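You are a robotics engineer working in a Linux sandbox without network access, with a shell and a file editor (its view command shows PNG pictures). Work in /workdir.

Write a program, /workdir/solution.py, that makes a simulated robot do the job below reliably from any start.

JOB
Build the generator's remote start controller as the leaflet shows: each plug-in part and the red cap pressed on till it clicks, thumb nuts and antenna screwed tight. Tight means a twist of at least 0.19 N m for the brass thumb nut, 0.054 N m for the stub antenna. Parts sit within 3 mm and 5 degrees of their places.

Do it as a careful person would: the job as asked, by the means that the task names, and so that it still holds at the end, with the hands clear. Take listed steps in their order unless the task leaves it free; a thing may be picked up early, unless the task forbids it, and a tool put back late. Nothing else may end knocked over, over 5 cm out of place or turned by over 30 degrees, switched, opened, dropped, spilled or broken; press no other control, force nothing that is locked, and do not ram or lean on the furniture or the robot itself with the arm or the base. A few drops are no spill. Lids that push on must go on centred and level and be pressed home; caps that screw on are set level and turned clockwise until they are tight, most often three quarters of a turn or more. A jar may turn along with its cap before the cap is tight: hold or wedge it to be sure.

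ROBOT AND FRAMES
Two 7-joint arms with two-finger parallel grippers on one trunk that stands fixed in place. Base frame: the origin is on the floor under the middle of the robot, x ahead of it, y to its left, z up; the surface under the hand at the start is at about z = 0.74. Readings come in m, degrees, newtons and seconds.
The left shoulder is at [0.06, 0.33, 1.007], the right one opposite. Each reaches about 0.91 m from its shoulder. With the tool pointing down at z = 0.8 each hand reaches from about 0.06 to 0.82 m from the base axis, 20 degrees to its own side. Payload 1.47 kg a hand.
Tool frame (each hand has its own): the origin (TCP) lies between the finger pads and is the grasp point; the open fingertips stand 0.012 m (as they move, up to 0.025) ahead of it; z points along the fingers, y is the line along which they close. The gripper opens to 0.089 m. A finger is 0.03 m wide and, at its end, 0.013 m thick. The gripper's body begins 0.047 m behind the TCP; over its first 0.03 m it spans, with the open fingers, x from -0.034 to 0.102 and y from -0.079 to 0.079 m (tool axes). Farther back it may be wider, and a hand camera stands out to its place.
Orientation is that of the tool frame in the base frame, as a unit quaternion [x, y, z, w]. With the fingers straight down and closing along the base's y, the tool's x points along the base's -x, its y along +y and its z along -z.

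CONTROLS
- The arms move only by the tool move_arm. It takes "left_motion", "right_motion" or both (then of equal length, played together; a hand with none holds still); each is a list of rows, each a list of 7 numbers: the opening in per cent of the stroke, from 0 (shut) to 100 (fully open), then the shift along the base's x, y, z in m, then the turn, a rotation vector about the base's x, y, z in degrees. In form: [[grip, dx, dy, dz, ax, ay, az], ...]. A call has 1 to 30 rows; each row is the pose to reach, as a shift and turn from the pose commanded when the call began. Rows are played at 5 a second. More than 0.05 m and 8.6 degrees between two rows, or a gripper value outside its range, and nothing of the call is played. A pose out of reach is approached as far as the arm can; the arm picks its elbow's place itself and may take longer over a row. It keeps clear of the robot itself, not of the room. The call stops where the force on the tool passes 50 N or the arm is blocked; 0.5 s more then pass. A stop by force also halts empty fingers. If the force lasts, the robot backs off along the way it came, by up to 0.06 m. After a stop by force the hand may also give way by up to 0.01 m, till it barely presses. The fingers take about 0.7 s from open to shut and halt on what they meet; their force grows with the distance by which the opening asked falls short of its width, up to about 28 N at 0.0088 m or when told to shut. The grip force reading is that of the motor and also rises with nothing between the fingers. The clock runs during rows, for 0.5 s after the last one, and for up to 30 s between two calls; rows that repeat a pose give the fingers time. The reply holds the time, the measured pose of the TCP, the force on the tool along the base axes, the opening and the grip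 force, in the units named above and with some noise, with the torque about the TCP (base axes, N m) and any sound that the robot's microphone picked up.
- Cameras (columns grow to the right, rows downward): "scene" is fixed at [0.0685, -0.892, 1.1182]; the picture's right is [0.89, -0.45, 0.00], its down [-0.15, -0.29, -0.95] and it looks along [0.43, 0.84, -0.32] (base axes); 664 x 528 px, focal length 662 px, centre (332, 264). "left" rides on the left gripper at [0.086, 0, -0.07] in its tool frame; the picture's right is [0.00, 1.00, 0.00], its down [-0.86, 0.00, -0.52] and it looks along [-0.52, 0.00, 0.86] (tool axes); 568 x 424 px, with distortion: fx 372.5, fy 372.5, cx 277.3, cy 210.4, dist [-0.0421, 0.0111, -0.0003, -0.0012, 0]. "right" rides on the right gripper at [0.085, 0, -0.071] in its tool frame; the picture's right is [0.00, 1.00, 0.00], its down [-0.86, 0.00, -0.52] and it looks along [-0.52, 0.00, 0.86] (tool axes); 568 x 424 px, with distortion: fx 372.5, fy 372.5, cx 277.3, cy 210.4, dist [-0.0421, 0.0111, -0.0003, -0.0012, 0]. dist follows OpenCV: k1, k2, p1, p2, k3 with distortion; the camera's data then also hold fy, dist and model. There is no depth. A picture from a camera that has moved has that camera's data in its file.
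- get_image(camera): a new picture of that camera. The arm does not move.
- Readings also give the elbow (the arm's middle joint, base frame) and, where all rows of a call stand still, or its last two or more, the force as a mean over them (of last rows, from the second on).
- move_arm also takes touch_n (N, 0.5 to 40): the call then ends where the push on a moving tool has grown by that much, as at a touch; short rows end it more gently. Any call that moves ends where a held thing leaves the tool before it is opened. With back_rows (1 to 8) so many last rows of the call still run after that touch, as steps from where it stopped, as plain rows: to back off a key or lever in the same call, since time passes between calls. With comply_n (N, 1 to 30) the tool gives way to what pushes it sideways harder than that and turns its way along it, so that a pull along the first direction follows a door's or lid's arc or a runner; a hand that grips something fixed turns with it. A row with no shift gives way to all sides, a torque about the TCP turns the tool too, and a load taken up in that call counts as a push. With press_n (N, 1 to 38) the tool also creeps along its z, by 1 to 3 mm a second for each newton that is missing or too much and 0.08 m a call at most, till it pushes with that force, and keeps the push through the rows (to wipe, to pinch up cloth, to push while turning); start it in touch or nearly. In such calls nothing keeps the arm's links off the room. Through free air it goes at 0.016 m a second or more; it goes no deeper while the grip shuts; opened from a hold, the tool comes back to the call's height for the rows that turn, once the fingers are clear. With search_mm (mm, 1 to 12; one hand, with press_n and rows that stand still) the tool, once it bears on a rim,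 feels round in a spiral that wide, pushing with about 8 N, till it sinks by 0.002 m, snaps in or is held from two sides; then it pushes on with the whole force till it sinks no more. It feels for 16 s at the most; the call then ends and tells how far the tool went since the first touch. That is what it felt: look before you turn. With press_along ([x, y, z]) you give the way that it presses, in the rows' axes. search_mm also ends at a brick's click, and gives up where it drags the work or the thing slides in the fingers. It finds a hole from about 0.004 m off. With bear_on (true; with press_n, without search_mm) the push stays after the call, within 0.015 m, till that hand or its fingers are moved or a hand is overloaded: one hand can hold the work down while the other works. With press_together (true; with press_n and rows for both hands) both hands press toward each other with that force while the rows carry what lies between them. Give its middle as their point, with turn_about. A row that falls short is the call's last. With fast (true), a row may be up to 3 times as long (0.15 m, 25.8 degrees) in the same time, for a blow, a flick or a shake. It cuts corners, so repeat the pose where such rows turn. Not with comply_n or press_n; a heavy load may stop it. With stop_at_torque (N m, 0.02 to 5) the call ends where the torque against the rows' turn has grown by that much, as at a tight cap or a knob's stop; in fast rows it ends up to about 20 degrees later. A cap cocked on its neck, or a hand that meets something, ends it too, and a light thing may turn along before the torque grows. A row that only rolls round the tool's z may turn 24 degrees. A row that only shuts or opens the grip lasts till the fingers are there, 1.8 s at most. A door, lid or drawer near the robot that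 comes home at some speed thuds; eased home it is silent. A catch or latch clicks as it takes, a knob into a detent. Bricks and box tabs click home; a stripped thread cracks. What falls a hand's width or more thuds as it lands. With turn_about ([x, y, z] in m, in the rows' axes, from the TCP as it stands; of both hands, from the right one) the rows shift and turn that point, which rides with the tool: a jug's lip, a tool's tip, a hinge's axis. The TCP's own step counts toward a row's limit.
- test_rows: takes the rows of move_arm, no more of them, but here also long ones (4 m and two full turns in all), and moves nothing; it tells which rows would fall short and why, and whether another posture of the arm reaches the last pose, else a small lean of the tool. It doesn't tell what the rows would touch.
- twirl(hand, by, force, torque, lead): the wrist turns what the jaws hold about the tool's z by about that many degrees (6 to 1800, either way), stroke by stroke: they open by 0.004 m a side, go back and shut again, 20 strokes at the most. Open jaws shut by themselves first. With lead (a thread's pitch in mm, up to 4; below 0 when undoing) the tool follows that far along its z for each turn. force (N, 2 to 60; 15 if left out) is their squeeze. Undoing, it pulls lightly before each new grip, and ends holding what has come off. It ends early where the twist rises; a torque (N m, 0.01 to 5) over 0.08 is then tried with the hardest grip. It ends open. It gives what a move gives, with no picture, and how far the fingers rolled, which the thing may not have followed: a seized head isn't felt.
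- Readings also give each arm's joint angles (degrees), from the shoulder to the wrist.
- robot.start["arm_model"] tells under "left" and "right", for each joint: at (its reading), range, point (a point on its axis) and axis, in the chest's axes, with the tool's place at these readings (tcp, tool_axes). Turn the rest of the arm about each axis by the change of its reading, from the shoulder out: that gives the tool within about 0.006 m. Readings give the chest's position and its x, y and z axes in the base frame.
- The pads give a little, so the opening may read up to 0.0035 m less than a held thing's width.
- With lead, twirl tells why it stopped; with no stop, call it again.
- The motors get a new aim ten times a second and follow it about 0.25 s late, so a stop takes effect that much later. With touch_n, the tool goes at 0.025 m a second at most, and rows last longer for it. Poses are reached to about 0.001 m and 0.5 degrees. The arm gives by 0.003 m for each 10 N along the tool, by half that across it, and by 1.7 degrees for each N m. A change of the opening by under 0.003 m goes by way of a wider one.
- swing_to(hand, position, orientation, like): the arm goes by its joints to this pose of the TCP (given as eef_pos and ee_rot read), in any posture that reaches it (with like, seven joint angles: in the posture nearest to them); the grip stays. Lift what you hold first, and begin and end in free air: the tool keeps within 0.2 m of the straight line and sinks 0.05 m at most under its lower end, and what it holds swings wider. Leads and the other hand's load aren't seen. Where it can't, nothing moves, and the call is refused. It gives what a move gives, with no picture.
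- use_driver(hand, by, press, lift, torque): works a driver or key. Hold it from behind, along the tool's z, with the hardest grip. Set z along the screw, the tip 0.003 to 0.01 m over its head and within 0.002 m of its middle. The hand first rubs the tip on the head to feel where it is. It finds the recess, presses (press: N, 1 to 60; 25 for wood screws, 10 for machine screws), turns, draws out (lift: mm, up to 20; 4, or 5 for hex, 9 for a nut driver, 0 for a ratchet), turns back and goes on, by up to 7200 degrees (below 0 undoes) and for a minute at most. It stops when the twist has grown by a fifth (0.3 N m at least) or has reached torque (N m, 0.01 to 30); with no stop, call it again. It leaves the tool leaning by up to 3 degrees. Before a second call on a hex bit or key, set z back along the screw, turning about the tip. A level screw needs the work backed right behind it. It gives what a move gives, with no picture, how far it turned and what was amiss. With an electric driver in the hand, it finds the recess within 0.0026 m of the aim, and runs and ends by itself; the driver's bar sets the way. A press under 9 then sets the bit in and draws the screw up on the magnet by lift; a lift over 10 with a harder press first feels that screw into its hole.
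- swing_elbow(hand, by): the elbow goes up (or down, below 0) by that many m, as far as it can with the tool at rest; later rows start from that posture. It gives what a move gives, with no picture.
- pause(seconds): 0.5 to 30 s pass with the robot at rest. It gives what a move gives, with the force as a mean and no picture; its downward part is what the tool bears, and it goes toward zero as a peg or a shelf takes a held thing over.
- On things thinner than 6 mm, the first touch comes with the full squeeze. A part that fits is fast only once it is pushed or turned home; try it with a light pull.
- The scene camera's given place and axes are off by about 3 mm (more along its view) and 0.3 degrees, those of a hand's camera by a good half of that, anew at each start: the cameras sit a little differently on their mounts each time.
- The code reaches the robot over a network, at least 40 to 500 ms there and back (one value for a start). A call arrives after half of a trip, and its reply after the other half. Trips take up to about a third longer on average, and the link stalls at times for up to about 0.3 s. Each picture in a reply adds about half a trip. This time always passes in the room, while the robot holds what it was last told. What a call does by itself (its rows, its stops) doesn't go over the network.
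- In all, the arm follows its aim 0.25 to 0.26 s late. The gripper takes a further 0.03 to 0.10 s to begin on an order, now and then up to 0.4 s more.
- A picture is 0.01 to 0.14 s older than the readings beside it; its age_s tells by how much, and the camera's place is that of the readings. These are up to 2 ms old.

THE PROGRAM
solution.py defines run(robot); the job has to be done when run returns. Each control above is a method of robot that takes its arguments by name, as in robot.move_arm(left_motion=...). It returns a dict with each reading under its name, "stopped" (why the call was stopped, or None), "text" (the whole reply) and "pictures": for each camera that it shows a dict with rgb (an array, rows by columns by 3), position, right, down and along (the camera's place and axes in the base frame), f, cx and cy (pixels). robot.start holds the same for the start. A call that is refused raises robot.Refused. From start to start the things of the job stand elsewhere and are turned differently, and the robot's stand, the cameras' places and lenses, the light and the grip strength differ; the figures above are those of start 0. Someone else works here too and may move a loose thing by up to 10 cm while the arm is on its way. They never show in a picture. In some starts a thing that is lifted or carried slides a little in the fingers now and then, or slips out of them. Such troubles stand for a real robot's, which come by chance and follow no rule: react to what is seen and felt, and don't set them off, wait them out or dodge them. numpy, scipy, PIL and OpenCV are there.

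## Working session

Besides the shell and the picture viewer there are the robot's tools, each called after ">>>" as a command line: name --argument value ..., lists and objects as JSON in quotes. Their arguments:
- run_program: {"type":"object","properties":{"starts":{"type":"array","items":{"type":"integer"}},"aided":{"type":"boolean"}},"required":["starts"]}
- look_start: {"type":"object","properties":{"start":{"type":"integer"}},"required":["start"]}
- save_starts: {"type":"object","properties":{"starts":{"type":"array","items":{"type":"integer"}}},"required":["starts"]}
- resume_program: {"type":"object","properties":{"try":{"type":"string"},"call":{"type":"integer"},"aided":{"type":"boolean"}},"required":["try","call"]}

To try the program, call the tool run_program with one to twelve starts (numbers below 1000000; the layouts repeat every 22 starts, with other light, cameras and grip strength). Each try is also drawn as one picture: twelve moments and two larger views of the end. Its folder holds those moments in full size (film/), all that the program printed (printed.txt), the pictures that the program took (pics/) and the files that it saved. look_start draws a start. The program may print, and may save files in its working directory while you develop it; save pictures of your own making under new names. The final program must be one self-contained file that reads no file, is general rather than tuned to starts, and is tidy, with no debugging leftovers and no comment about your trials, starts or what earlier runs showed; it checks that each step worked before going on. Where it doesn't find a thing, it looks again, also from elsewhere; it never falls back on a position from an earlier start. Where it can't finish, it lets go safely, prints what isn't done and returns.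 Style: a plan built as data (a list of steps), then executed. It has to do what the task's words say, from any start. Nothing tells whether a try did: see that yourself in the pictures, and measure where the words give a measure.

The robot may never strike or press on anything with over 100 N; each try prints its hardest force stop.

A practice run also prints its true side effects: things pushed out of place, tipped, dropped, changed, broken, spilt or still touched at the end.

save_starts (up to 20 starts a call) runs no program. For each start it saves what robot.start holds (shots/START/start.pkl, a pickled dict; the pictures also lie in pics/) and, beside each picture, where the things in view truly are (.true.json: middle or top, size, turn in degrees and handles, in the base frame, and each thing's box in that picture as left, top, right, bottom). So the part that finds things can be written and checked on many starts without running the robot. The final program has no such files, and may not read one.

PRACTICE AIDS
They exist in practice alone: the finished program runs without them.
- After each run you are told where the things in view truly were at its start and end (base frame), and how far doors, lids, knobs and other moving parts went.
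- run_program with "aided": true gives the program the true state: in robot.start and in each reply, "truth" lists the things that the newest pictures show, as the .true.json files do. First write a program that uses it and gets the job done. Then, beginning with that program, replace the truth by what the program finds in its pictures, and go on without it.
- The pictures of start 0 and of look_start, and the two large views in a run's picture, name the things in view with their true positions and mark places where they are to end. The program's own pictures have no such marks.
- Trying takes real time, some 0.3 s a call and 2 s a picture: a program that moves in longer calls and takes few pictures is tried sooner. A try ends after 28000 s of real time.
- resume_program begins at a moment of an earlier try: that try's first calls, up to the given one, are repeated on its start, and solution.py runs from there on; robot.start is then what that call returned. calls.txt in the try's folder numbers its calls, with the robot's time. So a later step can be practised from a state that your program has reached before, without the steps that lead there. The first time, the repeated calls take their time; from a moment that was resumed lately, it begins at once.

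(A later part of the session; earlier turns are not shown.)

>>> run_program --starts '[176,177,178,179,180,181,182,184,185]' --aided true

```text
start 176: the program ran to its end; ended at 2566 s after 1040 calls; force stops 0; side effects: none; picture: runs/030_start176/film.png
truly, at the start (base frame, m): circuit board middle [0.454, 0.464, 0.755], turned -179.0 degrees; clear cover middle [0.725, 0.062, 0.785], turned -87.0 degrees; cube relay middle [0.647, -0.394, 0.76], turned -2.0 degrees; cube relay middle [0.721, -0.15, 0.76], turned -165.0 degrees; cube relay middle [0.615, 0.061, 0.754], turned 87.0 degrees; cube relay middle [0.502, -0.438, 0.76], turned 30.0 degrees; yellow blade fuse middle [0.377, -0.125, 0.744], turned -155.0 degrees; green blade fuse middle [0.672, -0.228, 0.744], turned 120.0 degrees; red blade fuse middle [0.383, -0.293, 0.744], turned -179.0 degrees; blue blade fuse middle [0.468, -0.409, 0.744], turned -158.0 degrees; green terminal block middle [0.715, -0.227, 0.753], turned 114.0 degrees; orange terminal block middle [0.709, -0.306, 0.753], turned -39.0 degrees; blue wireless module middle [0.404, -0.443, 0.75], turned -158.0 degrees; red timer module middle [0.659, -0.346, 0.75], turned -101.0 degrees; stub antenna middle [0.669, 0.423, 0.8], turned -88.0 degrees; red mushroom cap middle [0.736, 0.469, 0.752], turned 96.0 degrees
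truly, at the end (base frame, m): circuit board middle [0.496, 0.051, 0.783], turned -90.0 degrees; clear cover middle [0.496, 0.049, 0.803], turned -90.0 degrees; cube relay middle [0.542, 0.072, 0.798], turned -90.0 degrees; cube relay middle [0.542, 0.117, 0.798], turned -90.0 degrees; cube relay middle [0.541, -0.016, 0.798], turned -90.0 degrees; cube relay middle [0.541, 0.029, 0.798], turned 90.0 degrees; red blade fuse middle [0.496, 0.018, 0.79], turned 90.0 degrees; blue blade fuse middle [0.496, -0.007, 0.79], turned 90.0 degrees; blue wireless module middle [0.448, 0.03, 0.788], turned -91.0 degrees; red timer module middle [0.448, -0.016, 0.789], turned -90.0 degrees; stub antenna middle [0.546, -0.031, 0.874], turned -109.0 degrees; red mushroom cap middle [0.451, 0.124, 0.845], turned -71.0 degrees; brass thumb nut middle [0.495, 0.197, 0.769], turned 151.0 degrees; brass thumb nut middle [0.495, -0.097, 0.769], turned -4.0 degrees; brass thumb nut middle [0.495, -0.037, 0.778], turned 46.0 degrees; relay holder middle [0.51, -0.275, 0.75], turned -90.0 degrees
ALL DONE

start 177: the program ran to its end; ended at 2685 s after 1017 calls; force stops 0; side effects: none; picture: runs/030_start177/film.png
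truly, at the start (base frame, m): circuit board middle [0.458, 0.362, 0.755], turned -82.0 degrees; clear cover middle [0.719, 0.037, 0.785], turned -91.0 degrees; cube relay middle [0.733, -0.246, 0.76], turned -13.0 degrees; cube relay middle [0.649, -0.357, 0.76], turned 178.0 degrees; cube relay middle [0.412, -0.141, 0.76], turned 11.0 degrees; cube relay middle [0.453, -0.424, 0.76], turned -82.0 degrees; yellow blade fuse middle [0.681, -0.283, 0.744], turned 121.0 degrees; green blade fuse middle [0.379, -0.234, 0.752], turned -169.0 degrees; red blade fuse middle [0.557, -0.47, 0.744], turned -69.0 degrees; blue blade fuse middle [0.53, -0.148, 0.744], turned -90.0 degrees; green terminal block middle [0.379, -0.375, 0.753], turned -165.0 degrees; orange terminal block middle [0.511, -0.448, 0.753], turned -87.0 degrees; blue wireless module middle [0.671, -0.215, 0.75], turned 136.0 degrees; red timer module middle [0.358, -0.252, 0.75], turned 99.0 degrees; brass thumb nut middle [0.562, 0.525, 0.747], turned 163.0 degrees; brass thumb nut middle [0.432, 0.087, 0.765], turned -136.0 degrees
truly, at the end (base frame, m): circuit board middle [0.496, 0.051, 0.783], turned -90.0 degrees; clear cover middle [0.494, 0.049, 0.803], turned -90.0 degrees; cube relay middle [0.541, 0.073, 0.798], turned 90.0 degrees; cube relay middle [0.542, 0.029, 0.798], turned 90.0 degrees; cube relay middle [0.542, 0.117, 0.798], turned -90.0 degrees; cube relay middle [0.542, -0.015, 0.799], turned -90.0 degrees; yellow blade fuse middle [0.496, 0.109, 0.79], turned 90.0 degrees; green blade fuse middle [0.496, 0.084, 0.79], turned 90.0 degrees; red blade fuse middle [0.495, 0.018, 0.791], turned 90.0 degrees; blue blade fuse middle [0.496, -0.007, 0.79], turned -90.0 degrees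; green terminal block middle [0.448, 0.117, 0.79], turned -90.0 degrees; orange terminal block middle [0.448, 0.075, 0.79], turned -90.0 degrees; blue wireless module middle [0.448, 0.03, 0.789], turned -90.0 degrees; red timer module middle [0.448, -0.015, 0.789], turned -90.0 degrees; stub antenna middle [0.544, -0.031, 0.874], turned -132.0 degrees; red mushroom cap middle [0.449, 0.124, 0.845], turned 142.0 degrees
circuit board: the brass thumb nut is not where it was
brass thumb nut: the fingers met something on their way down to the brass thumb nut
brass thumb nut: the fingers met something on their way down to the brass thumb nut
brass thumb nut: the fingers met something on their way down to the brass thumb nut
brass thumb nut: the fingers met something on their way down to the brass thumb nut
brass thumb nut: the fingers met something on their way down to the brass thumb nut
brass thumb nut: the fingers met something on their way down to the brass thumb nut
ALL DONE

start 178: the program ran to its end; ended at 2791 s after 1113 calls; force stops 0; side effects: none; picture: runs/030_start178/film.png
truly, at the start (base frame, m): circuit board middle [0.443, 0.265, 0.755], turned -92.0 degrees; clear cover middle [0.72, -0.045, 0.785], turned -92.0 degrees; cube relay middle [0.672, -0.392, 0.76], turned -94.0 degrees; cube relay middle [0.728, -0.353, 0.76], turned -128.0 degrees; cube relay middle [0.664, -0.48, 0.751], turned -98.0 degrees; cube relay middle [0.517, -0.541, 0.76], turned 149.0 degrees; yellow blade fuse middle [0.517, -0.24, 0.744], turned -14.0 degrees; green blade fuse middle [0.421, -0.514, 0.744], turned -78.0 degrees; red blade fuse middle [0.76, -0.284, 0.744], turned 174.0 degrees; blue blade fuse middle [0.588, -0.57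, 0.744], turned 73.0 degrees; green terminal block middle [0.613, -0.11, 0.749], turned -52.0 degrees; orange terminal block middle [0.657, -0.293, 0.753], turned -7.0 degrees; blue wireless module middle [0.667, -0.247, 0.75], turned -147.0 degrees; red timer module middle [0.364, -0.519, 0.75], turned -90.0 degrees; stub antenna middle [0.666, 0.374, 0.8], turned -92.0 degrees; red mushroom cap middle [0.633, 0.305, 0.77], turned -72.0 degrees
truly, at the end (base frame, m): circuit board middle [0.495, -0.051, 0.783], turned -90.0 degrees; clear cover middle [0.495, -0.05, 0.803], turned -90.0 degrees; cube relay middle [0.541, -0.029, 0.798], turned 90.0 degrees; cube relay middle [0.541, 0.015, 0.798], turned -90.0 degrees; cube relay middle [0.541, -0.117, 0.798], turned -90.0 degrees; cube relay middle [0.541, -0.073, 0.798], turned 90.0 degrees; yellow blade fuse middle [0.495, 0.007, 0.79], turned -90.0 degrees; green blade fuse middle [0.496, -0.018, 0.79], turned 90.0 degrees; red blade fuse middle [0.496, -0.084, 0.79], turned 90.0 degrees; blue blade fuse middle [0.496, -0.109, 0.79], turned 90.0 degrees; green terminal block middle [0.447, 0.015, 0.79], turned -90.0 degrees; orange terminal block middle [0.447, -0.027, 0.79], turned -90.0 degrees; blue wireless module middle [0.447, -0.072, 0.788], turned -90.0 degrees; red timer module middle [0.447, -0.117, 0.789], turned -90.0 degrees; stub antenna middle [0.546, -0.13, 0.874], turned -39.0 degrees; red mushroom cap middle [0.45, 0.025, 0.845], turned -101.0 degrees
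brass thumb nut: the fingers met something on their way down to the brass thumb nut
ALL DONE

start 179: the program ran to its end; ended at 3174 s after 1160 calls; force stops 0; side effects: none; picture: runs/030_start179/film.png
truly, at the start (base frame, m): circuit board middle [0.511, 0.363, 0.755], turned -88.0 degrees; clear cover middle [0.777, 0.017, 0.785], turned -92.0 degrees; cube relay middle [0.457, -0.127, 0.772], turned -153.0 degrees; cube relay middle [0.419, -0.451, 0.76], turned 60.0 degrees; cube relay middle [0.55, -0.467, 0.76], turned 74.0 degrees; cube relay middle [0.666, -0.076, 0.751], turned 53.0 degrees; yellow blade fuse middle [0.701, -0.242, 0.744], turned 6.0 degrees; green blade fuse middle [0.651, -0.027, 0.753], turned -180.0 degrees; red blade fuse middle [0.428, -0.368, 0.744], turned -121.0 degrees; blue blade fuse middle [0.798, -0.32, 0.744], turned 150.0 degrees; green terminal block middle [0.595, -0.198, 0.753], turned 113.0 degrees; orange terminal block middle [0.699, -0.152, 0.751], turned -45.0 degrees; blue wireless module middle [0.683, -0.487, 0.75], turned -104.0 degrees; red timer module middle [0.7, -0.377, 0.752], turned 66.0 degrees; stub antenna middle [0.731, 0.386, 0.8], turned -80.0 degrees; red mushroom cap middle [0.58, 0.146, 0.764], turned 18.0 degrees
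truly, at the end (base frame, m): circuit board middle [0.546, -0.001, 0.783], turned -90.0 degrees; clear cover middle [0.546, 0.0, 0.803], turned -90.0 degrees; cube relay middle [0.591, 0.065, 0.798], turned 90.0 degrees; cube relay middle [0.591, 0.021, 0.798], turned -90.0 degrees; cube relay middle [0.592, -0.022, 0.797], turned -90.0 degrees; cube relay middle [0.592, -0.067, 0.798], turned -90.0 degrees; yellow blade fuse middle [0.546, 0.057, 0.79], turned 90.0 degrees; green blade fuse middle [0.546, 0.032, 0.79], turned 90.0 degrees; red blade fuse middle [0.546, -0.034, 0.791], turned 90.0 degrees; blue blade fuse middle [0.546, -0.059, 0.79], turned 90.0 degrees; green terminal block middle [0.498, 0.065, 0.79], turned -90.0 degrees; orange terminal block middle [0.498, 0.023, 0.79], turned -90.0 degrees; blue wireless module middle [0.498, -0.022, 0.789], turned -91.0 degrees; red timer module middle [0.498, -0.066, 0.788], turned -90.0 degrees; stub antenna middle [0.596, -0.08, 0.874], turned -162.0 degrees; red mushroom cap middle [0.501, 0.075, 0.845], turned 31.0 degrees
ALL DONE

start 180: the program ran to its end; ended at 2754 s after 991 calls; force stops 0; side effects: none; picture: runs/030_start180/film.png
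truly, at the start (base frame, m): circuit board middle [0.475, 0.325, 0.755], turned -90.0 degrees; clear cover middle [0.707, 0.0, 0.785], turned -88.0 degrees; cube relay middle [0.576, -0.49, 0.76], turned 39.0 degrees; cube relay middle [0.705, -0.258, 0.76], turned -153.0 degrees; cube relay middle [0.769, -0.219, 0.76], turned -137.0 degrees; cube relay middle [0.444, -0.487, 0.76], turned -16.0 degrees; yellow blade fuse middle [0.556, -0.546, 0.744], turned 131.0 degrees; green blade fuse middle [0.726, -0.38, 0.744], turned -82.0 degrees; red blade fuse middle [0.553, -0.179, 0.753], turned 85.0 degrees; blue blade fuse middle [0.644, -0.355, 0.744], turned 101.0 degrees; green terminal block middle [0.386, -0.192, 0.753], turned -177.0 degrees; orange terminal block middle [0.417, -0.138, 0.765], turned 39.0 degrees; blue wireless module middle [0.372, -0.374, 0.755], turned -1.0 degrees; red timer module middle [0.727, -0.312, 0.75], turned -160.0 degrees; stub antenna middle [0.674, 0.424, 0.8], turned -82.0 degrees; red mushroom cap middle [0.559, 0.16, 0.764], turned 140.0 degrees
truly, at the end (base frame, m): circuit board middle [0.495, -0.001, 0.783], turned -90.0 degrees; clear cover middle [0.495, -0.001, 0.803], turned -90.0 degrees; cube relay middle [0.541, -0.067, 0.798], turned -90.0 degrees; cube relay middle [0.54, 0.065, 0.798], turned -89.0 degrees; cube relay middle [0.541, 0.022, 0.798], turned -89.0 degrees; cube relay middle [0.541, -0.022, 0.798], turned -89.0 degrees; yellow blade fuse middle [0.494, 0.057, 0.79], turned 90.0 degrees; green blade fuse middle [0.495, 0.032, 0.79], turned 90.0 degrees; red blade fuse middle [0.496, -0.034, 0.79], turned -90.0 degrees; blue blade fuse middle [0.496, -0.059, 0.791], turned 90.0 degrees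; green terminal block middle [0.446, 0.065, 0.79], turned -89.0 degrees; orange terminal block middle [0.447, 0.023, 0.79], turned -89.0 degrees; blue wireless module middle [0.447, -0.022, 0.789], turned -89.0 degrees; red timer module middle [0.447, -0.068, 0.789], turned -89.0 degrees; stub antenna middle [0.545, -0.08, 0.874], turned 109.0 degrees; red mushroom cap middle [0.449, 0.074, 0.845], turned 77.0 degrees
blue wireless module: there is no clear way
blue wireless module: there is no clear way
brass thumb nut: the brass thumb nut is not where it was
ALL DONE

start 181: the program ran to its end; ended at 3424 s after 1192 calls; force stops 0; side effects: none; picture: runs/030_start181/film.png
truly, at the start (base frame, m): circuit board middle [0.442, 0.458, 0.755], turned -92.0 degrees; clear cover middle [0.706, 0.1, 0.785], turned -93.0 degrees; cube relay middle [0.614, -0.386, 0.754], turned 179.0 degrees; cube relay middle [0.473, -0.1, 0.76], turned -94.0 degrees; cube relay middle [0.655, -0.314, 0.76], turned -176.0 degrees; cube relay middle [0.365, -0.215, 0.76], turned 170.0 degrees; yellow blade fuse middle [0.757, -0.154, 0.744], turned 109.0 degrees; green blade fuse middle [0.684, -0.096, 0.744], turned -83.0 degrees; red blade fuse middle [0.696, -0.245, 0.744], turned -169.0 degrees; blue blade fuse middle [0.388, -0.086, 0.75], turned 77.0 degrees; green terminal block middle [0.779, -0.173, 0.753], turned -3.0 degrees; orange terminal block middle [0.642, -0.188, 0.753], turned -90.0 degrees; blue wireless module middle [0.376, -0.165, 0.75], turned -137.0 degrees; red timer module middle [0.54, -0.031, 0.762], turned 67.0 degrees; stub antenna middle [0.678, 0.479, 0.8], turned -90.0 degrees; red mushroom cap middle [0.772,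 0.306, 0.752], turned -71.0 degrees
truly, at the end (base frame, m): circuit board middle [0.496, 0.1, 0.783], turned -90.0 degrees; clear cover middle [0.495, 0.099, 0.803], turned -90.0 degrees; cube relay middle [0.542, 0.033, 0.798], turned 90.0 degrees; cube relay middle [0.542, 0.165, 0.797], turned -90.0 degrees; cube relay middle [0.542, 0.078, 0.797], turned 90.0 degrees; cube relay middle [0.541, 0.121, 0.798], turned -90.0 degrees; yellow blade fuse middle [0.495, 0.158, 0.791], turned 90.0 degrees; green blade fuse middle [0.496, 0.133, 0.79], turned 90.0 degrees; red blade fuse middle [0.496, 0.067, 0.79], turned 90.0 degrees; blue blade fuse middle [0.496, 0.042, 0.791], turned -90.0 degrees; green terminal block middle [0.448, 0.166, 0.79], turned -90.0 degrees; orange terminal block middle [0.448, 0.124, 0.79], turned -90.0 degrees; blue wireless module middle [0.448, 0.079, 0.788], turned -91.0 degrees; red timer module middle [0.447, 0.034, 0.789], turned -90.0 degrees; stub antenna middle [0.546, 0.02, 0.874], turned -33.0 degrees; brass thumb nut middle [0.495, 0.187, 0.778], turned -75.0 degrees
circuit board: the red timer module is not where it was
red blade fuse: the fingers met something on their way down to the red blade fuse
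blue blade fuse: the blue blade fuse is not where it was
cube relay: the cube relay is not where it was
brass thumb nut: the brass thumb nut is not where it was
ALL DONE

start 182: the program ran to its end; ended at 3542 s after 1338 calls; force stops 0; side effects: none; picture: runs/030_start182/film.png
truly, at the start (base frame, m): circuit board middle [0.52, 0.254, 0.755], turned -80.0 degrees; clear cover middle [0.777, -0.093, 0.785], turned -91.0 degrees; cube relay middle [0.642, -0.12, 0.772], turned -15.0 degrees; cube relay middle [0.42, -0.349, 0.76], turned -70.0 degrees; cube relay middle [0.697, -0.395, 0.76], turned -150.0 degrees; cube relay middle [0.667, -0.202, 0.751], turned -90.0 degrees; yellow blade fuse middle [0.819, -0.421, 0.744], turned 51.0 degrees; green blade fuse middle [0.827, -0.308, 0.744], turned -89.0 degrees; red blade fuse middle [0.704, -0.287, 0.744], turned -67.0 degrees; blue blade fuse middle [0.408, -0.223, 0.744], turned -29.0 degrees; green terminal block middle [0.587, -0.573, 0.753], turned 53.0 degrees; orange terminal block middle [0.424, -0.279, 0.753], turned -115.0 degrees; blue wireless module middle [0.603, -0.299, 0.752], turned 0.0 degrees; red timer module middle [0.752, -0.453, 0.75], turned -16.0 degrees; stub antenna middle [0.725, 0.275, 0.8], turned -90.0 degrees; red mushroom cap middle [0.656, 0.173, 0.77], turned 33.0 degrees
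truly, at the end (base frame, m): circuit board middle [0.546, -0.099, 0.783], turned -90.0 degrees; clear cover middle [0.546, -0.099, 0.803], turned -90.0 degrees; cube relay middle [0.593, -0.121, 0.798], turned -90.0 degrees; cube relay middle [0.592, -0.033, 0.797], turned -90.0 degrees; cube relay middle [0.592, -0.078, 0.798], turned -90.0 degrees; cube relay middle [0.591, -0.165, 0.798], turned 90.0 degrees; yellow blade fuse middle [0.546, -0.041, 0.791], turned 90.0 degrees; green blade fuse middle [0.546, -0.066, 0.79], turned 90.0 degrees; red blade fuse middle [0.546, -0.132, 0.79], turned 90.0 degrees; blue blade fuse middle [0.547, -0.157, 0.791], turned 90.0 degrees; green terminal block middle [0.498, -0.033, 0.79], turned -90.0 degrees; orange terminal block middle [0.498, -0.075, 0.79], turned -91.0 degrees; blue wireless module middle [0.498, -0.12, 0.788], turned -90.0 degrees; red timer module middle [0.498, -0.165, 0.789], turned -90.0 degrees; stub antenna middle [0.596, -0.179, 0.874], turned 107.0 degrees; red mushroom cap middle [0.501, -0.024, 0.845], turned -37.0 degrees
circuit board: the brass thumb nut is not where it was
circuit board: the circuit board is not where it was
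brass thumb nut: the brass thumb nut is not where it was
brass thumb nut: the brass thumb nut is not where it was
brass thumb nut: the brass thumb nut is not where it was
brass thumb nut: the brass thumb nut is not where it was
ALL DONE

start 184: the program ran to its end; ended at 4450 s after 1531 calls; force stops 0; side effects: none; picture: runs/030_start184/film.png
truly, at the start (base frame, m): circuit board middle [0.456, 0.31, 0.755], turned -96.0 degrees; clear cover middle [0.707, -0.043, 0.785], turned -94.0 degrees; cube relay middle [0.6, -0.506, 0.76], turned -28.0 degrees; cube relay middle [0.415, -0.204, 0.772], turned -148.0 degrees; cube relay middle [0.534, -0.552, 0.76], turned 141.0 degrees; cube relay middle [0.462, -0.178, 0.772], turned 85.0 degrees; yellow blade fuse middle [0.7, -0.253, 0.744], turned 145.0 degrees; green blade fuse middle [0.366, -0.266, 0.744], turned -82.0 degrees; red blade fuse middle [0.756, -0.351, 0.744], turned 58.0 degrees; blue blade fuse middle [0.672, -0.427, 0.744], turned -83.0 degrees; green terminal block middle [0.383, -0.317, 0.753], turned 17.0 degrees; orange terminal block middle [0.66, -0.363, 0.753], turned 122.0 degrees; blue wireless module middle [0.48, -0.24, 0.754], turned 92.0 degrees; red timer module middle [0.478, -0.529, 0.75], turned 63.0 degrees; stub antenna middle [0.705, 0.361, 0.8], turned -87.0 degrees; red mushroom cap middle [0.541, 0.105, 0.764], turned -179.0 degrees
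truly, at the end (base frame, m): circuit board middle [0.496, -0.05, 0.783], turned -90.0 degrees; clear cover middle [0.496, -0.049, 0.803], turned -90.0 degrees; cube relay middle [0.542, -0.028, 0.797], turned 90.0 degrees; cube relay middle [0.542, 0.015, 0.797], turned 90.0 degrees; cube relay middle [0.541, -0.073, 0.798], turned 90.0 degrees; cube relay middle [0.54, -0.117, 0.798], turned -90.0 degrees; green blade fuse middle [0.496, -0.017, 0.79], turned 90.0 degrees; red blade fuse middle [0.496, -0.083, 0.79], turned -90.0 degrees; blue blade fuse middle [0.495, -0.108, 0.791], turned 90.0 degrees; blue wireless module middle [0.447, -0.071, 0.788], turned -90.0 degrees; red timer module middle [0.447, -0.116, 0.789], turned -90.0 degrees; stub antenna middle [0.545, -0.129, 0.874], turned -119.0 degrees; red mushroom cap middle [0.451, 0.026, 0.845], turned 57.0 degrees; brass thumb nut middle [0.495, -0.137, 0.778], turned 28.0 degrees; brass thumb nut middle [0.495, -0.197, 0.769], turned -132.0 degrees; relay holder middle [0.51, -0.375, 0.75], turned -90.0 degrees
circuit board: the brass thumb nut is not where it was
brass thumb nut: the brass thumb nut did not get tight on its seat
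brass thumb nut: the brass thumb nut is not on its seat
brass thumb nut: the brass thumb nut is not where it was
clear cover: the clear cover is not where it was
brass thumb nut: the brass thumb nut is not where it was
brass thumb nut: the brass thumb nut is not where it was
ALL DONE

start 185: the program ran to its end; ended at 3389 s after 1236 calls; force stops 0; side effects: none; picture: runs/030_start185/film.png
truly, at the start (base frame, m): circuit board middle [0.453, 0.269, 0.755], turned 82.0 degrees; clear cover middle [0.735, -0.074, 0.785], turned -90.0 degrees; cube relay middle [0.363, -0.415, 0.76], turned -176.0 degrees; cube relay middle [0.463, -0.227, 0.772], turned 136.0 degrees; cube relay middle [0.5, -0.582, 0.754], turned -2.0 degrees; cube relay middle [0.705, -0.388, 0.751], turned 11.0 degrees; yellow blade fuse middle [0.624, -0.273, 0.744], turned -77.0 degrees; green blade fuse middle [0.464, -0.295, 0.744], turned -88.0 degrees; red blade fuse middle [0.657, -0.297, 0.744], turned -133.0 degrees; blue blade fuse middle [0.775, -0.273, 0.744], turned -154.0 degrees; green terminal block middle [0.646, -0.426, 0.747], turned -77.0 degrees; orange terminal block middle [0.431, -0.3, 0.753], turned 89.0 degrees; blue wireless module middle [0.649, -0.481, 0.75], turned 67.0 degrees; red timer module middle [0.554, -0.574, 0.75], turned -176.0 degrees; stub antenna middle [0.675, 0.275, 0.8], turned -90.0 degrees; red mushroom cap middle [0.69, 0.142, 0.77], turned -144.0 degrees
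truly, at the end (base frame, m): circuit board middle [0.496, -0.1, 0.783], turned -90.0 degrees; clear cover middle [0.495, -0.101, 0.803], turned -90.0 degrees; cube relay middle [0.542, -0.034, 0.798], turned 90.0 degrees; cube relay middle [0.541, -0.078, 0.798], turned 90.0 degrees; cube relay middle [0.542, -0.166, 0.799], turned -90.0 degrees; cube relay middle [0.541, -0.122, 0.798], turned -90.0 degrees; yellow blade fuse middle [0.496, -0.042, 0.79], turned 90.0 degrees; green blade fuse middle [0.496, -0.067, 0.79], turned -90.0 degrees; red blade fuse middle [0.496, -0.133, 0.791], turned 90.0 degrees; blue blade fuse middle [0.496, -0.158, 0.791], turned 90.0 degrees; green terminal block middle [0.448, -0.034, 0.79], turned -90.0 degrees; orange terminal block middle [0.448, -0.076, 0.79], turned -92.0 degrees; blue wireless module middle [0.448, -0.12, 0.789], turned -90.0 degrees; red timer module middle [0.447, -0.165, 0.788], turned -90.0 degrees; stub antenna middle [0.544, -0.181, 0.874], turned -2.0 degrees; red mushroom cap middle [0.451, -0.026, 0.845], turned -119.0 degrees
brass thumb nut: the brass thumb nut is not where it was
ALL DONE
```

```bash
cd /workdir; for s in 176 177 178 179 180 181 182 184 185; do echo "== $s $(grep -c snap runs/030_start$s/log.txt) snaps; $(tail -1 runs/030_start$s/log.txt)"; grep -nE "^(RECOVER|SEARCH|PUSH|RISE|HOST|TRAVEL|SURVEYED)" runs/030_start$s/log.txt | cut -c1-170; done
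```

```text
== 176 13 snaps; END cpu 377 wall 3038
72:SURVEYED 125.6 cpu 114 missing []
420:HOST circuit board [0.1, -0.2, 0.0, 0.0, -0.0, 0.0] 0.73 TRUTH d [1.0, -0.2, -0.0] tilt 0/0 yaw -90/-90
1220:HOST clear cover [-0.3, -0.1, 0.0, 0.0, 0.0, -0.0] 0.49 TRUTH d [0.3, 0.2, -0.4] tilt 0/0 yaw -90/-90
1319:RECOVER None
== 177 13 snaps; END cpu 343 wall 3086
72:SURVEYED 137.0 cpu 116 missing []
111:RECOVER the brass thumb nut is not where it was
330:RECOVER the fingers met something on their way down to the brass thumb nut
338:RISE [0.0, 0.0, 7.5] 2 1020 2.2 0.53 TRUTH d [0.5, 0.9, 0.9] tilt 0/0 yaw -105/74
348:RECOVER the fingers met something on their way down to the brass thumb nut
356:RISE [0.0, 0.0, 7.5] 2 1020 2.3 0.49 TRUTH d [0.5, 0.9, 0.9] tilt 0/0 yaw -105/74
365:RECOVER the fingers met something on their way down to the brass thumb nut
373:RISE [0.0, 0.0, 7.5] 2 1020 2.2 0.51 TRUTH d [0.5, 0.9, 0.9] tilt 0/0 yaw -105/74
382:RECOVER the fingers met something on their way down to the brass thumb nut
390:RISE [0.0, 0.0, 7.5] 2 1020 2.3 0.52 TRUTH d [0.5, 0.9, 0.9] tilt 0/0 yaw -105/74
399:RECOVER the fingers met something on their way down to the brass thumb nut
407:RISE [0.0, 0.0, 7.5] 2 1020 2.2 0.53 TRUTH d [0.5, 0.9, 0.9] tilt 0/0 yaw -105/74
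417:RECOVER the fingers met something on their way down to the brass thumb nut
425:RISE [0.0, 0.0, 7.0] 2 1020 2.2 0.52 TRUTH d [0.5, 0.9, 0.4] tilt 0/0 yaw -105/74
501:HOST circuit board [0.2, -0.2, 0.0, 0.0, -0.0, 0.1] 0.65 TRUTH d [0.2, 0.8, -0.0] tilt 0/0 yaw -90/-90
668:RISE [0.0, 0.0, 1.0] 2 814 3.4 0.53 TRUTH d [0.2, 0.8, -0.6] tilt 0/1 yaw -90/-90
669:PUSH
1209:HOST clear cover [-0.1, -0.2, 0.0, 0.0, -0.0, 0.0] 0.43 TRUTH d [0.4, 0.7, -0.4] tilt 0/0 yaw -90/-90
1304:RECOVER None
== 178 13 snaps; END cpu 395 wall 3211
72:SURVEYED 129.3 cpu 132 missing []
209:RECOVER the fingers met something on their way down to the brass thumb nut
217:RISE [0.0, 0.0, 8.0] 2 1023 2.4 0.52 
444:HOST circuit board [0.8, -0.6, -0.0, -0.0, -0.0, 0.3] 0.76 TRUTH d [0.2, 0.2, -0.0] tilt 0/0 yaw -90/-90
611:RISE [0.0, 0.0, 2.0] 2 862 3.2 0.5 TRUTH d [-0.7, 0.2, -0.6] tilt 0/1 yaw -90/90
612:PUSH
1310:HOST clear cover [0.0, 0.0, 0.0, 0.0, -0.0, -0.1] 0.57 TRUTH d [0.6, -0.3, -0.4] tilt 0/0 yaw -90/-90
1406:RECOVER None
== 179 13 snaps; END cpu 500 wall 3538
72:SURVEYED 141.2 cpu 183 missing []
359:HOST circuit board [0.4, 0.2, -0.0, -0.0, -0.0, -0.1] 0.67 TRUTH d [0.1, 0.7, -0.0] tilt 0/0 yaw -90/-90
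981:RISE [0.0, 0.7, 2.6] 2 1986 1.8 0.56 TRUTH d [0.5, 1.1, 0.7] tilt 5/4 yaw -90/-90
982:PUSH
1367:HOST clear cover [0.2, 0.0, 0.0, -0.0, 0.0, -0.1] 0.46 TRUTH d [-0.6, -0.1, -0.4] tilt 0/0 yaw -90/-90
1465:RECOVER None
== 180 13 snaps; END cpu 357 wall 3110
72:SURVEYED 140.9 cpu 136 missing []
374:HOST circuit board [-0.0, -0.6, -0.0, -0.0, -0.0, 0.7] 0.69 TRUTH d [0.1, 0.2, -0.0] tilt 0/0 yaw -89/-89
684:TRAVEL there is no clear way right [356.3, -379.94, 820.24, -162.48, -6.59, -55.87] [-38.0, -30.0, 33.0, 175.0, 108.0, 29.0, -109.0] [2.0, -25.0, -11.0, 172.0, 113.0,
685:RECOVER there is no clear way
704:TRAVEL there is no clear way right [356.08, -379.36, 820.13, -5.07, 141.6, 9.99] [-37.0, -30.0, 33.0, 175.0, 110.0, 27.0, 71.0] [-1.0, -25.0, -7.0, 172.0, 114.0, 12.0
705:RECOVER there is no clear way
1075:TRAVEL the left arm was stopped on its way left [494.69, -147.59, 829.85, 127.26, -127.32, 0.0] [24.0, 48.0, 36.0, 77.0, -29.0, 63.0, -27.0] [-52.0, 9.0, 41.0, 141.0
1076:RECOVER the brass thumb nut is not where it was
1183:HOST clear cover [0.0, 0.1, 0.0, -0.0, 0.0, 0.1] 0.44 TRUTH d [-0.7, 0.4, -0.4] tilt 0/0 yaw -90/-90
1273:RECOVER None
== 181 13 snaps; END cpu 501 wall 3729
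72:SURVEYED 151.9 cpu 145 missing []
138:RECOVER the red timer module is not where it was
386:HOST circuit board [1.3, -0.8, -0.0, -0.0, 0.0, -0.1] 0.71 TRUTH d [-0.1, -0.8, -0.0] tilt 0/0 yaw -90/-90
505:RECOVER the fingers met something on their way down to the red blade fuse
592:TRAVEL the left arm was stopped on its way left [495.82, 16.04, 848.96, -94.24, -94.1, -49.06] [35.0, 63.0, 35.0, 55.0, -57.0, 120.0, 152.0] [1.0, 38.0, 29.0, 93.0, -
593:RECOVER the blue blade fuse is not where it was
1011:TRAVEL the right arm was stopped on its way right [540.13, 33.11, 852.09, -0.14, -180.01, 0.0] [9.0, 37.0, 36.0, 92.0, -24.0, 59.0, -128.0] [-6.0, 45.0, 56.0, 92.0, 
1012:RECOVER the cube relay is not where it was
1280:RECOVER the brass thumb nut is not where it was
1407:HOST clear cover [-0.2, -0.1, 0.0, -0.0, 0.0, 0.0] 0.51 TRUTH d [0.4, 0.0, -0.4] tilt 0/0 yaw -90/-90
1512:RECOVER None
== 182 13 snaps; END cpu 737 wall 3964
72:SURVEYED 132.2 cpu 194 missing []
119:TRAVEL the left arm was stopped on its way left [519.83, 419.85, 805.45, 61.57, -169.16, -0.0] [-48.0, 18.0, 37.0, 128.0, -17.0, 39.0, -139.0] [-17.0, 26.0, 39.0, 120
120:RECOVER the brass thumb nut is not where it was
174:RECOVER the circuit board is not where it was
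237:RECOVER the brass thumb nut is not where it was
387:TRAVEL the left arm was stopped on its way left [486.71, 145.63, 805.35, 51.72, -142.11, 13.86] [-19.0, 30.0, 36.0, 113.0, 8.0, 60.0, -130.0] [-24.0, 51.0, 48.0, 90.0
388:RECOVER the brass thumb nut is not where it was
402:SEARCH ['brass thumb nut']
554:HOST circuit board [0.1, 0.6, -0.0, 0.0, -0.0, 0.0] 0.59 TRUTH d [-0.4, -0.2, -0.0] tilt 0/0 yaw -90/-90
1247:RECOVER the brass thumb nut is not where it was
1373:RECOVER the brass thumb nut is not where it was
1387:SEARCH ['brass thumb nut']
1547:HOST clear cover [-0.1, -0.0, 0.0, 0.0, -0.0, 0.0] 0.39 TRUTH d [-0.7, -0.2, -0.4] tilt 0/0 yaw -90/-90
1671:RECOVER None
== 184 13 snaps; END cpu 600 wall 4208
72:SEARCH ['brass thumb nut']
122:SURVEYED 271.9 cpu 168 missing []
163:RECOVER the brass thumb nut is not where it was
429:RECOVER the brass thumb nut did not get tight on its seat
437:RISE [0.0, 0.0, 17.5] 2 1010 -2.2 0.06 
438:RECOVER the brass thumb nut is not on its seat
447:RECOVER the brass thumb nut is not where it was
461:SEARCH ['brass thumb nut']
736:HOST circuit board [1.5, -1.3, 0.0, 0.0, -0.0, -0.2] 0.67 TRUTH d [0.0, -0.0, 0.0] tilt 0/0 yaw -90/-90
1294:RECOVER the clear cover is not where it was
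1465:SEARCH ['brass thumb nut']
1527:RECOVER the brass thumb nut is not where it was
1542:SEARCH ['brass thumb nut']
1627:RECOVER the brass thumb nut is not where it was
1774:HOST clear cover [0.1, 0.1, 0.0, 0.0, 0.0, -0.0] 0.43 TRUTH d [-0.2, 0.4, -0.3] tilt 0/0 yaw -90/-90
1871:RECOVER None
== 185 13 snaps; END cpu 549 wall 3754
72:SURVEYED 151.5 cpu 173 missing []
420:HOST circuit board [0.1, -0.5, 0.0, -0.0, 0.0, -0.0] 0.71 TRUTH d [-0.4, 0.0, 0.0] tilt 0/0 yaw -91/-90
1300:RECOVER the brass thumb nut is not where it was
1436:HOST clear cover [0.1, -0.5, 0.0, 0.0, -0.0, -0.2] 0.47 TRUTH d [0.4, 0.3, -0.4] tilt 0/0 yaw -90/-90
1556:RECOVER None
```

```bash
cd /workdir; cat hl.sh lg.sh; ./hl.sh 030_start177 1 | cut -c1-200 | head -80
```

```text
#!/bin/bash
# hl.sh RUN STEP [width]: only the high-level lines of a step, with call numbers
awk -v k=$2 '$1 ~ /^[0-9]+$/ {n=$1} /^=== STEP/{on=($3==k)} on && ($1 !~ /^[0-9]+$/ || /stopped|heard|REFUSED/) {if ($1 ~ /^[0-9]+$/) {s=$0; sub(/.* p \[/,"p [",s); print $1,$2,s} else print n": "$0}' runs/$1/log.txt | sed -E "s/; the commanded pose is now the measured one//; s/'//g; s/, / /g; s/stopped in row ([0-9]+) \((left|right) hand\)/STOP\1/; s/the (left|right) tool went since the first touch/went/; s/-?0\.0 /0 /g; s/brass thumb //; s/ blade//; s/ T \[[^]]*\]//" | cut -c1-${3:-170}
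#!/bin/bash
# lg.sh RUN FROM TO : short log lines
awk -v a=$2 -v b=$3 '$1 ~ /^[0-9]+$/ {n=$1} n>=a && n<=b' runs/$1/log.txt | grep -vE "^[0-9]+ pic" | sed -E "s/'stop_at_torque'/sat/; s/; the commanded pose is now the measured one//; s/'press_along': \[0, 0, -1\], //; s/move_ /mv /; s/'//g; s/, / /g; s/stopped in row ([0-9]+) \((left|right) hand\)/STOP\1/; s/the (left|right) tool went since the first touch/went/; s/it sank and bears again or is held from two sides/sank/; s/-?0\.0 /0 /g" | cut -c1-${4:-215}
152: === STEP 1 nut cpu 153 wall 901
158: INSPECT nut at [629.0 430 767.0] tilt 4.6 moved 2.5 support 0.48 cpu 4 
158: TAKE nut left tilt 5 0 firm 1.61 slack 0.006 width 0.025 goal [495.12 137.91 777.2] 0
161: THERE True 521 2.8 0.42 
168: HOLD [-1.0 0.4 0.3 0.1 5.9 -0.1] 477 1.9 0.42 TRUTH d [-67.0 -387.5 58.6] tilt 6/0 yaw 75/163
170: HOLD [-0.1 0 0 0.2 0.9 -0.2] 476 1.7 0.42 TRUTH d [-67.2 -387.6 59.7] tilt 1/0 yaw 75/163
172 move_ p [496.6 143.4 803.7] F [-1.4 -2.0 0.5] g 25.0 28.2 STOP6: TOUCH; 
172: HEIGHT 6.8 off [ 0.2 -1.5]
172: HEIGHT 6.8 off [ 0.2 -1.5]
172: RELEASE nut [495.31 136.44 777.04 -0.26 0.04 74.86]
174: ROLL 103 23
182: TWIST False
216 move_ p [494.9 137.8 799.4] F [0.2 1.4 1.1] g 25.2 13.2 STOP8: the torque grew by the amount asked
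219 twirl p [495.1 137.0 800.6] F [0.4 -0.3 -1.0] g 37.5 0 fingers rolled: 1.0 strokes: 2 stopped: the twist at the wrist rose to the torque asked for
222 twirl p [494.9 137.4 799.8] F [0.2 0.7 0.3] g 38.5 0 fingers rolled: 9.0 strokes: 2 stopped: the twist at the wrist rose to the torque asked for
225: TWIST True
227: SAVED s1 call 227
```

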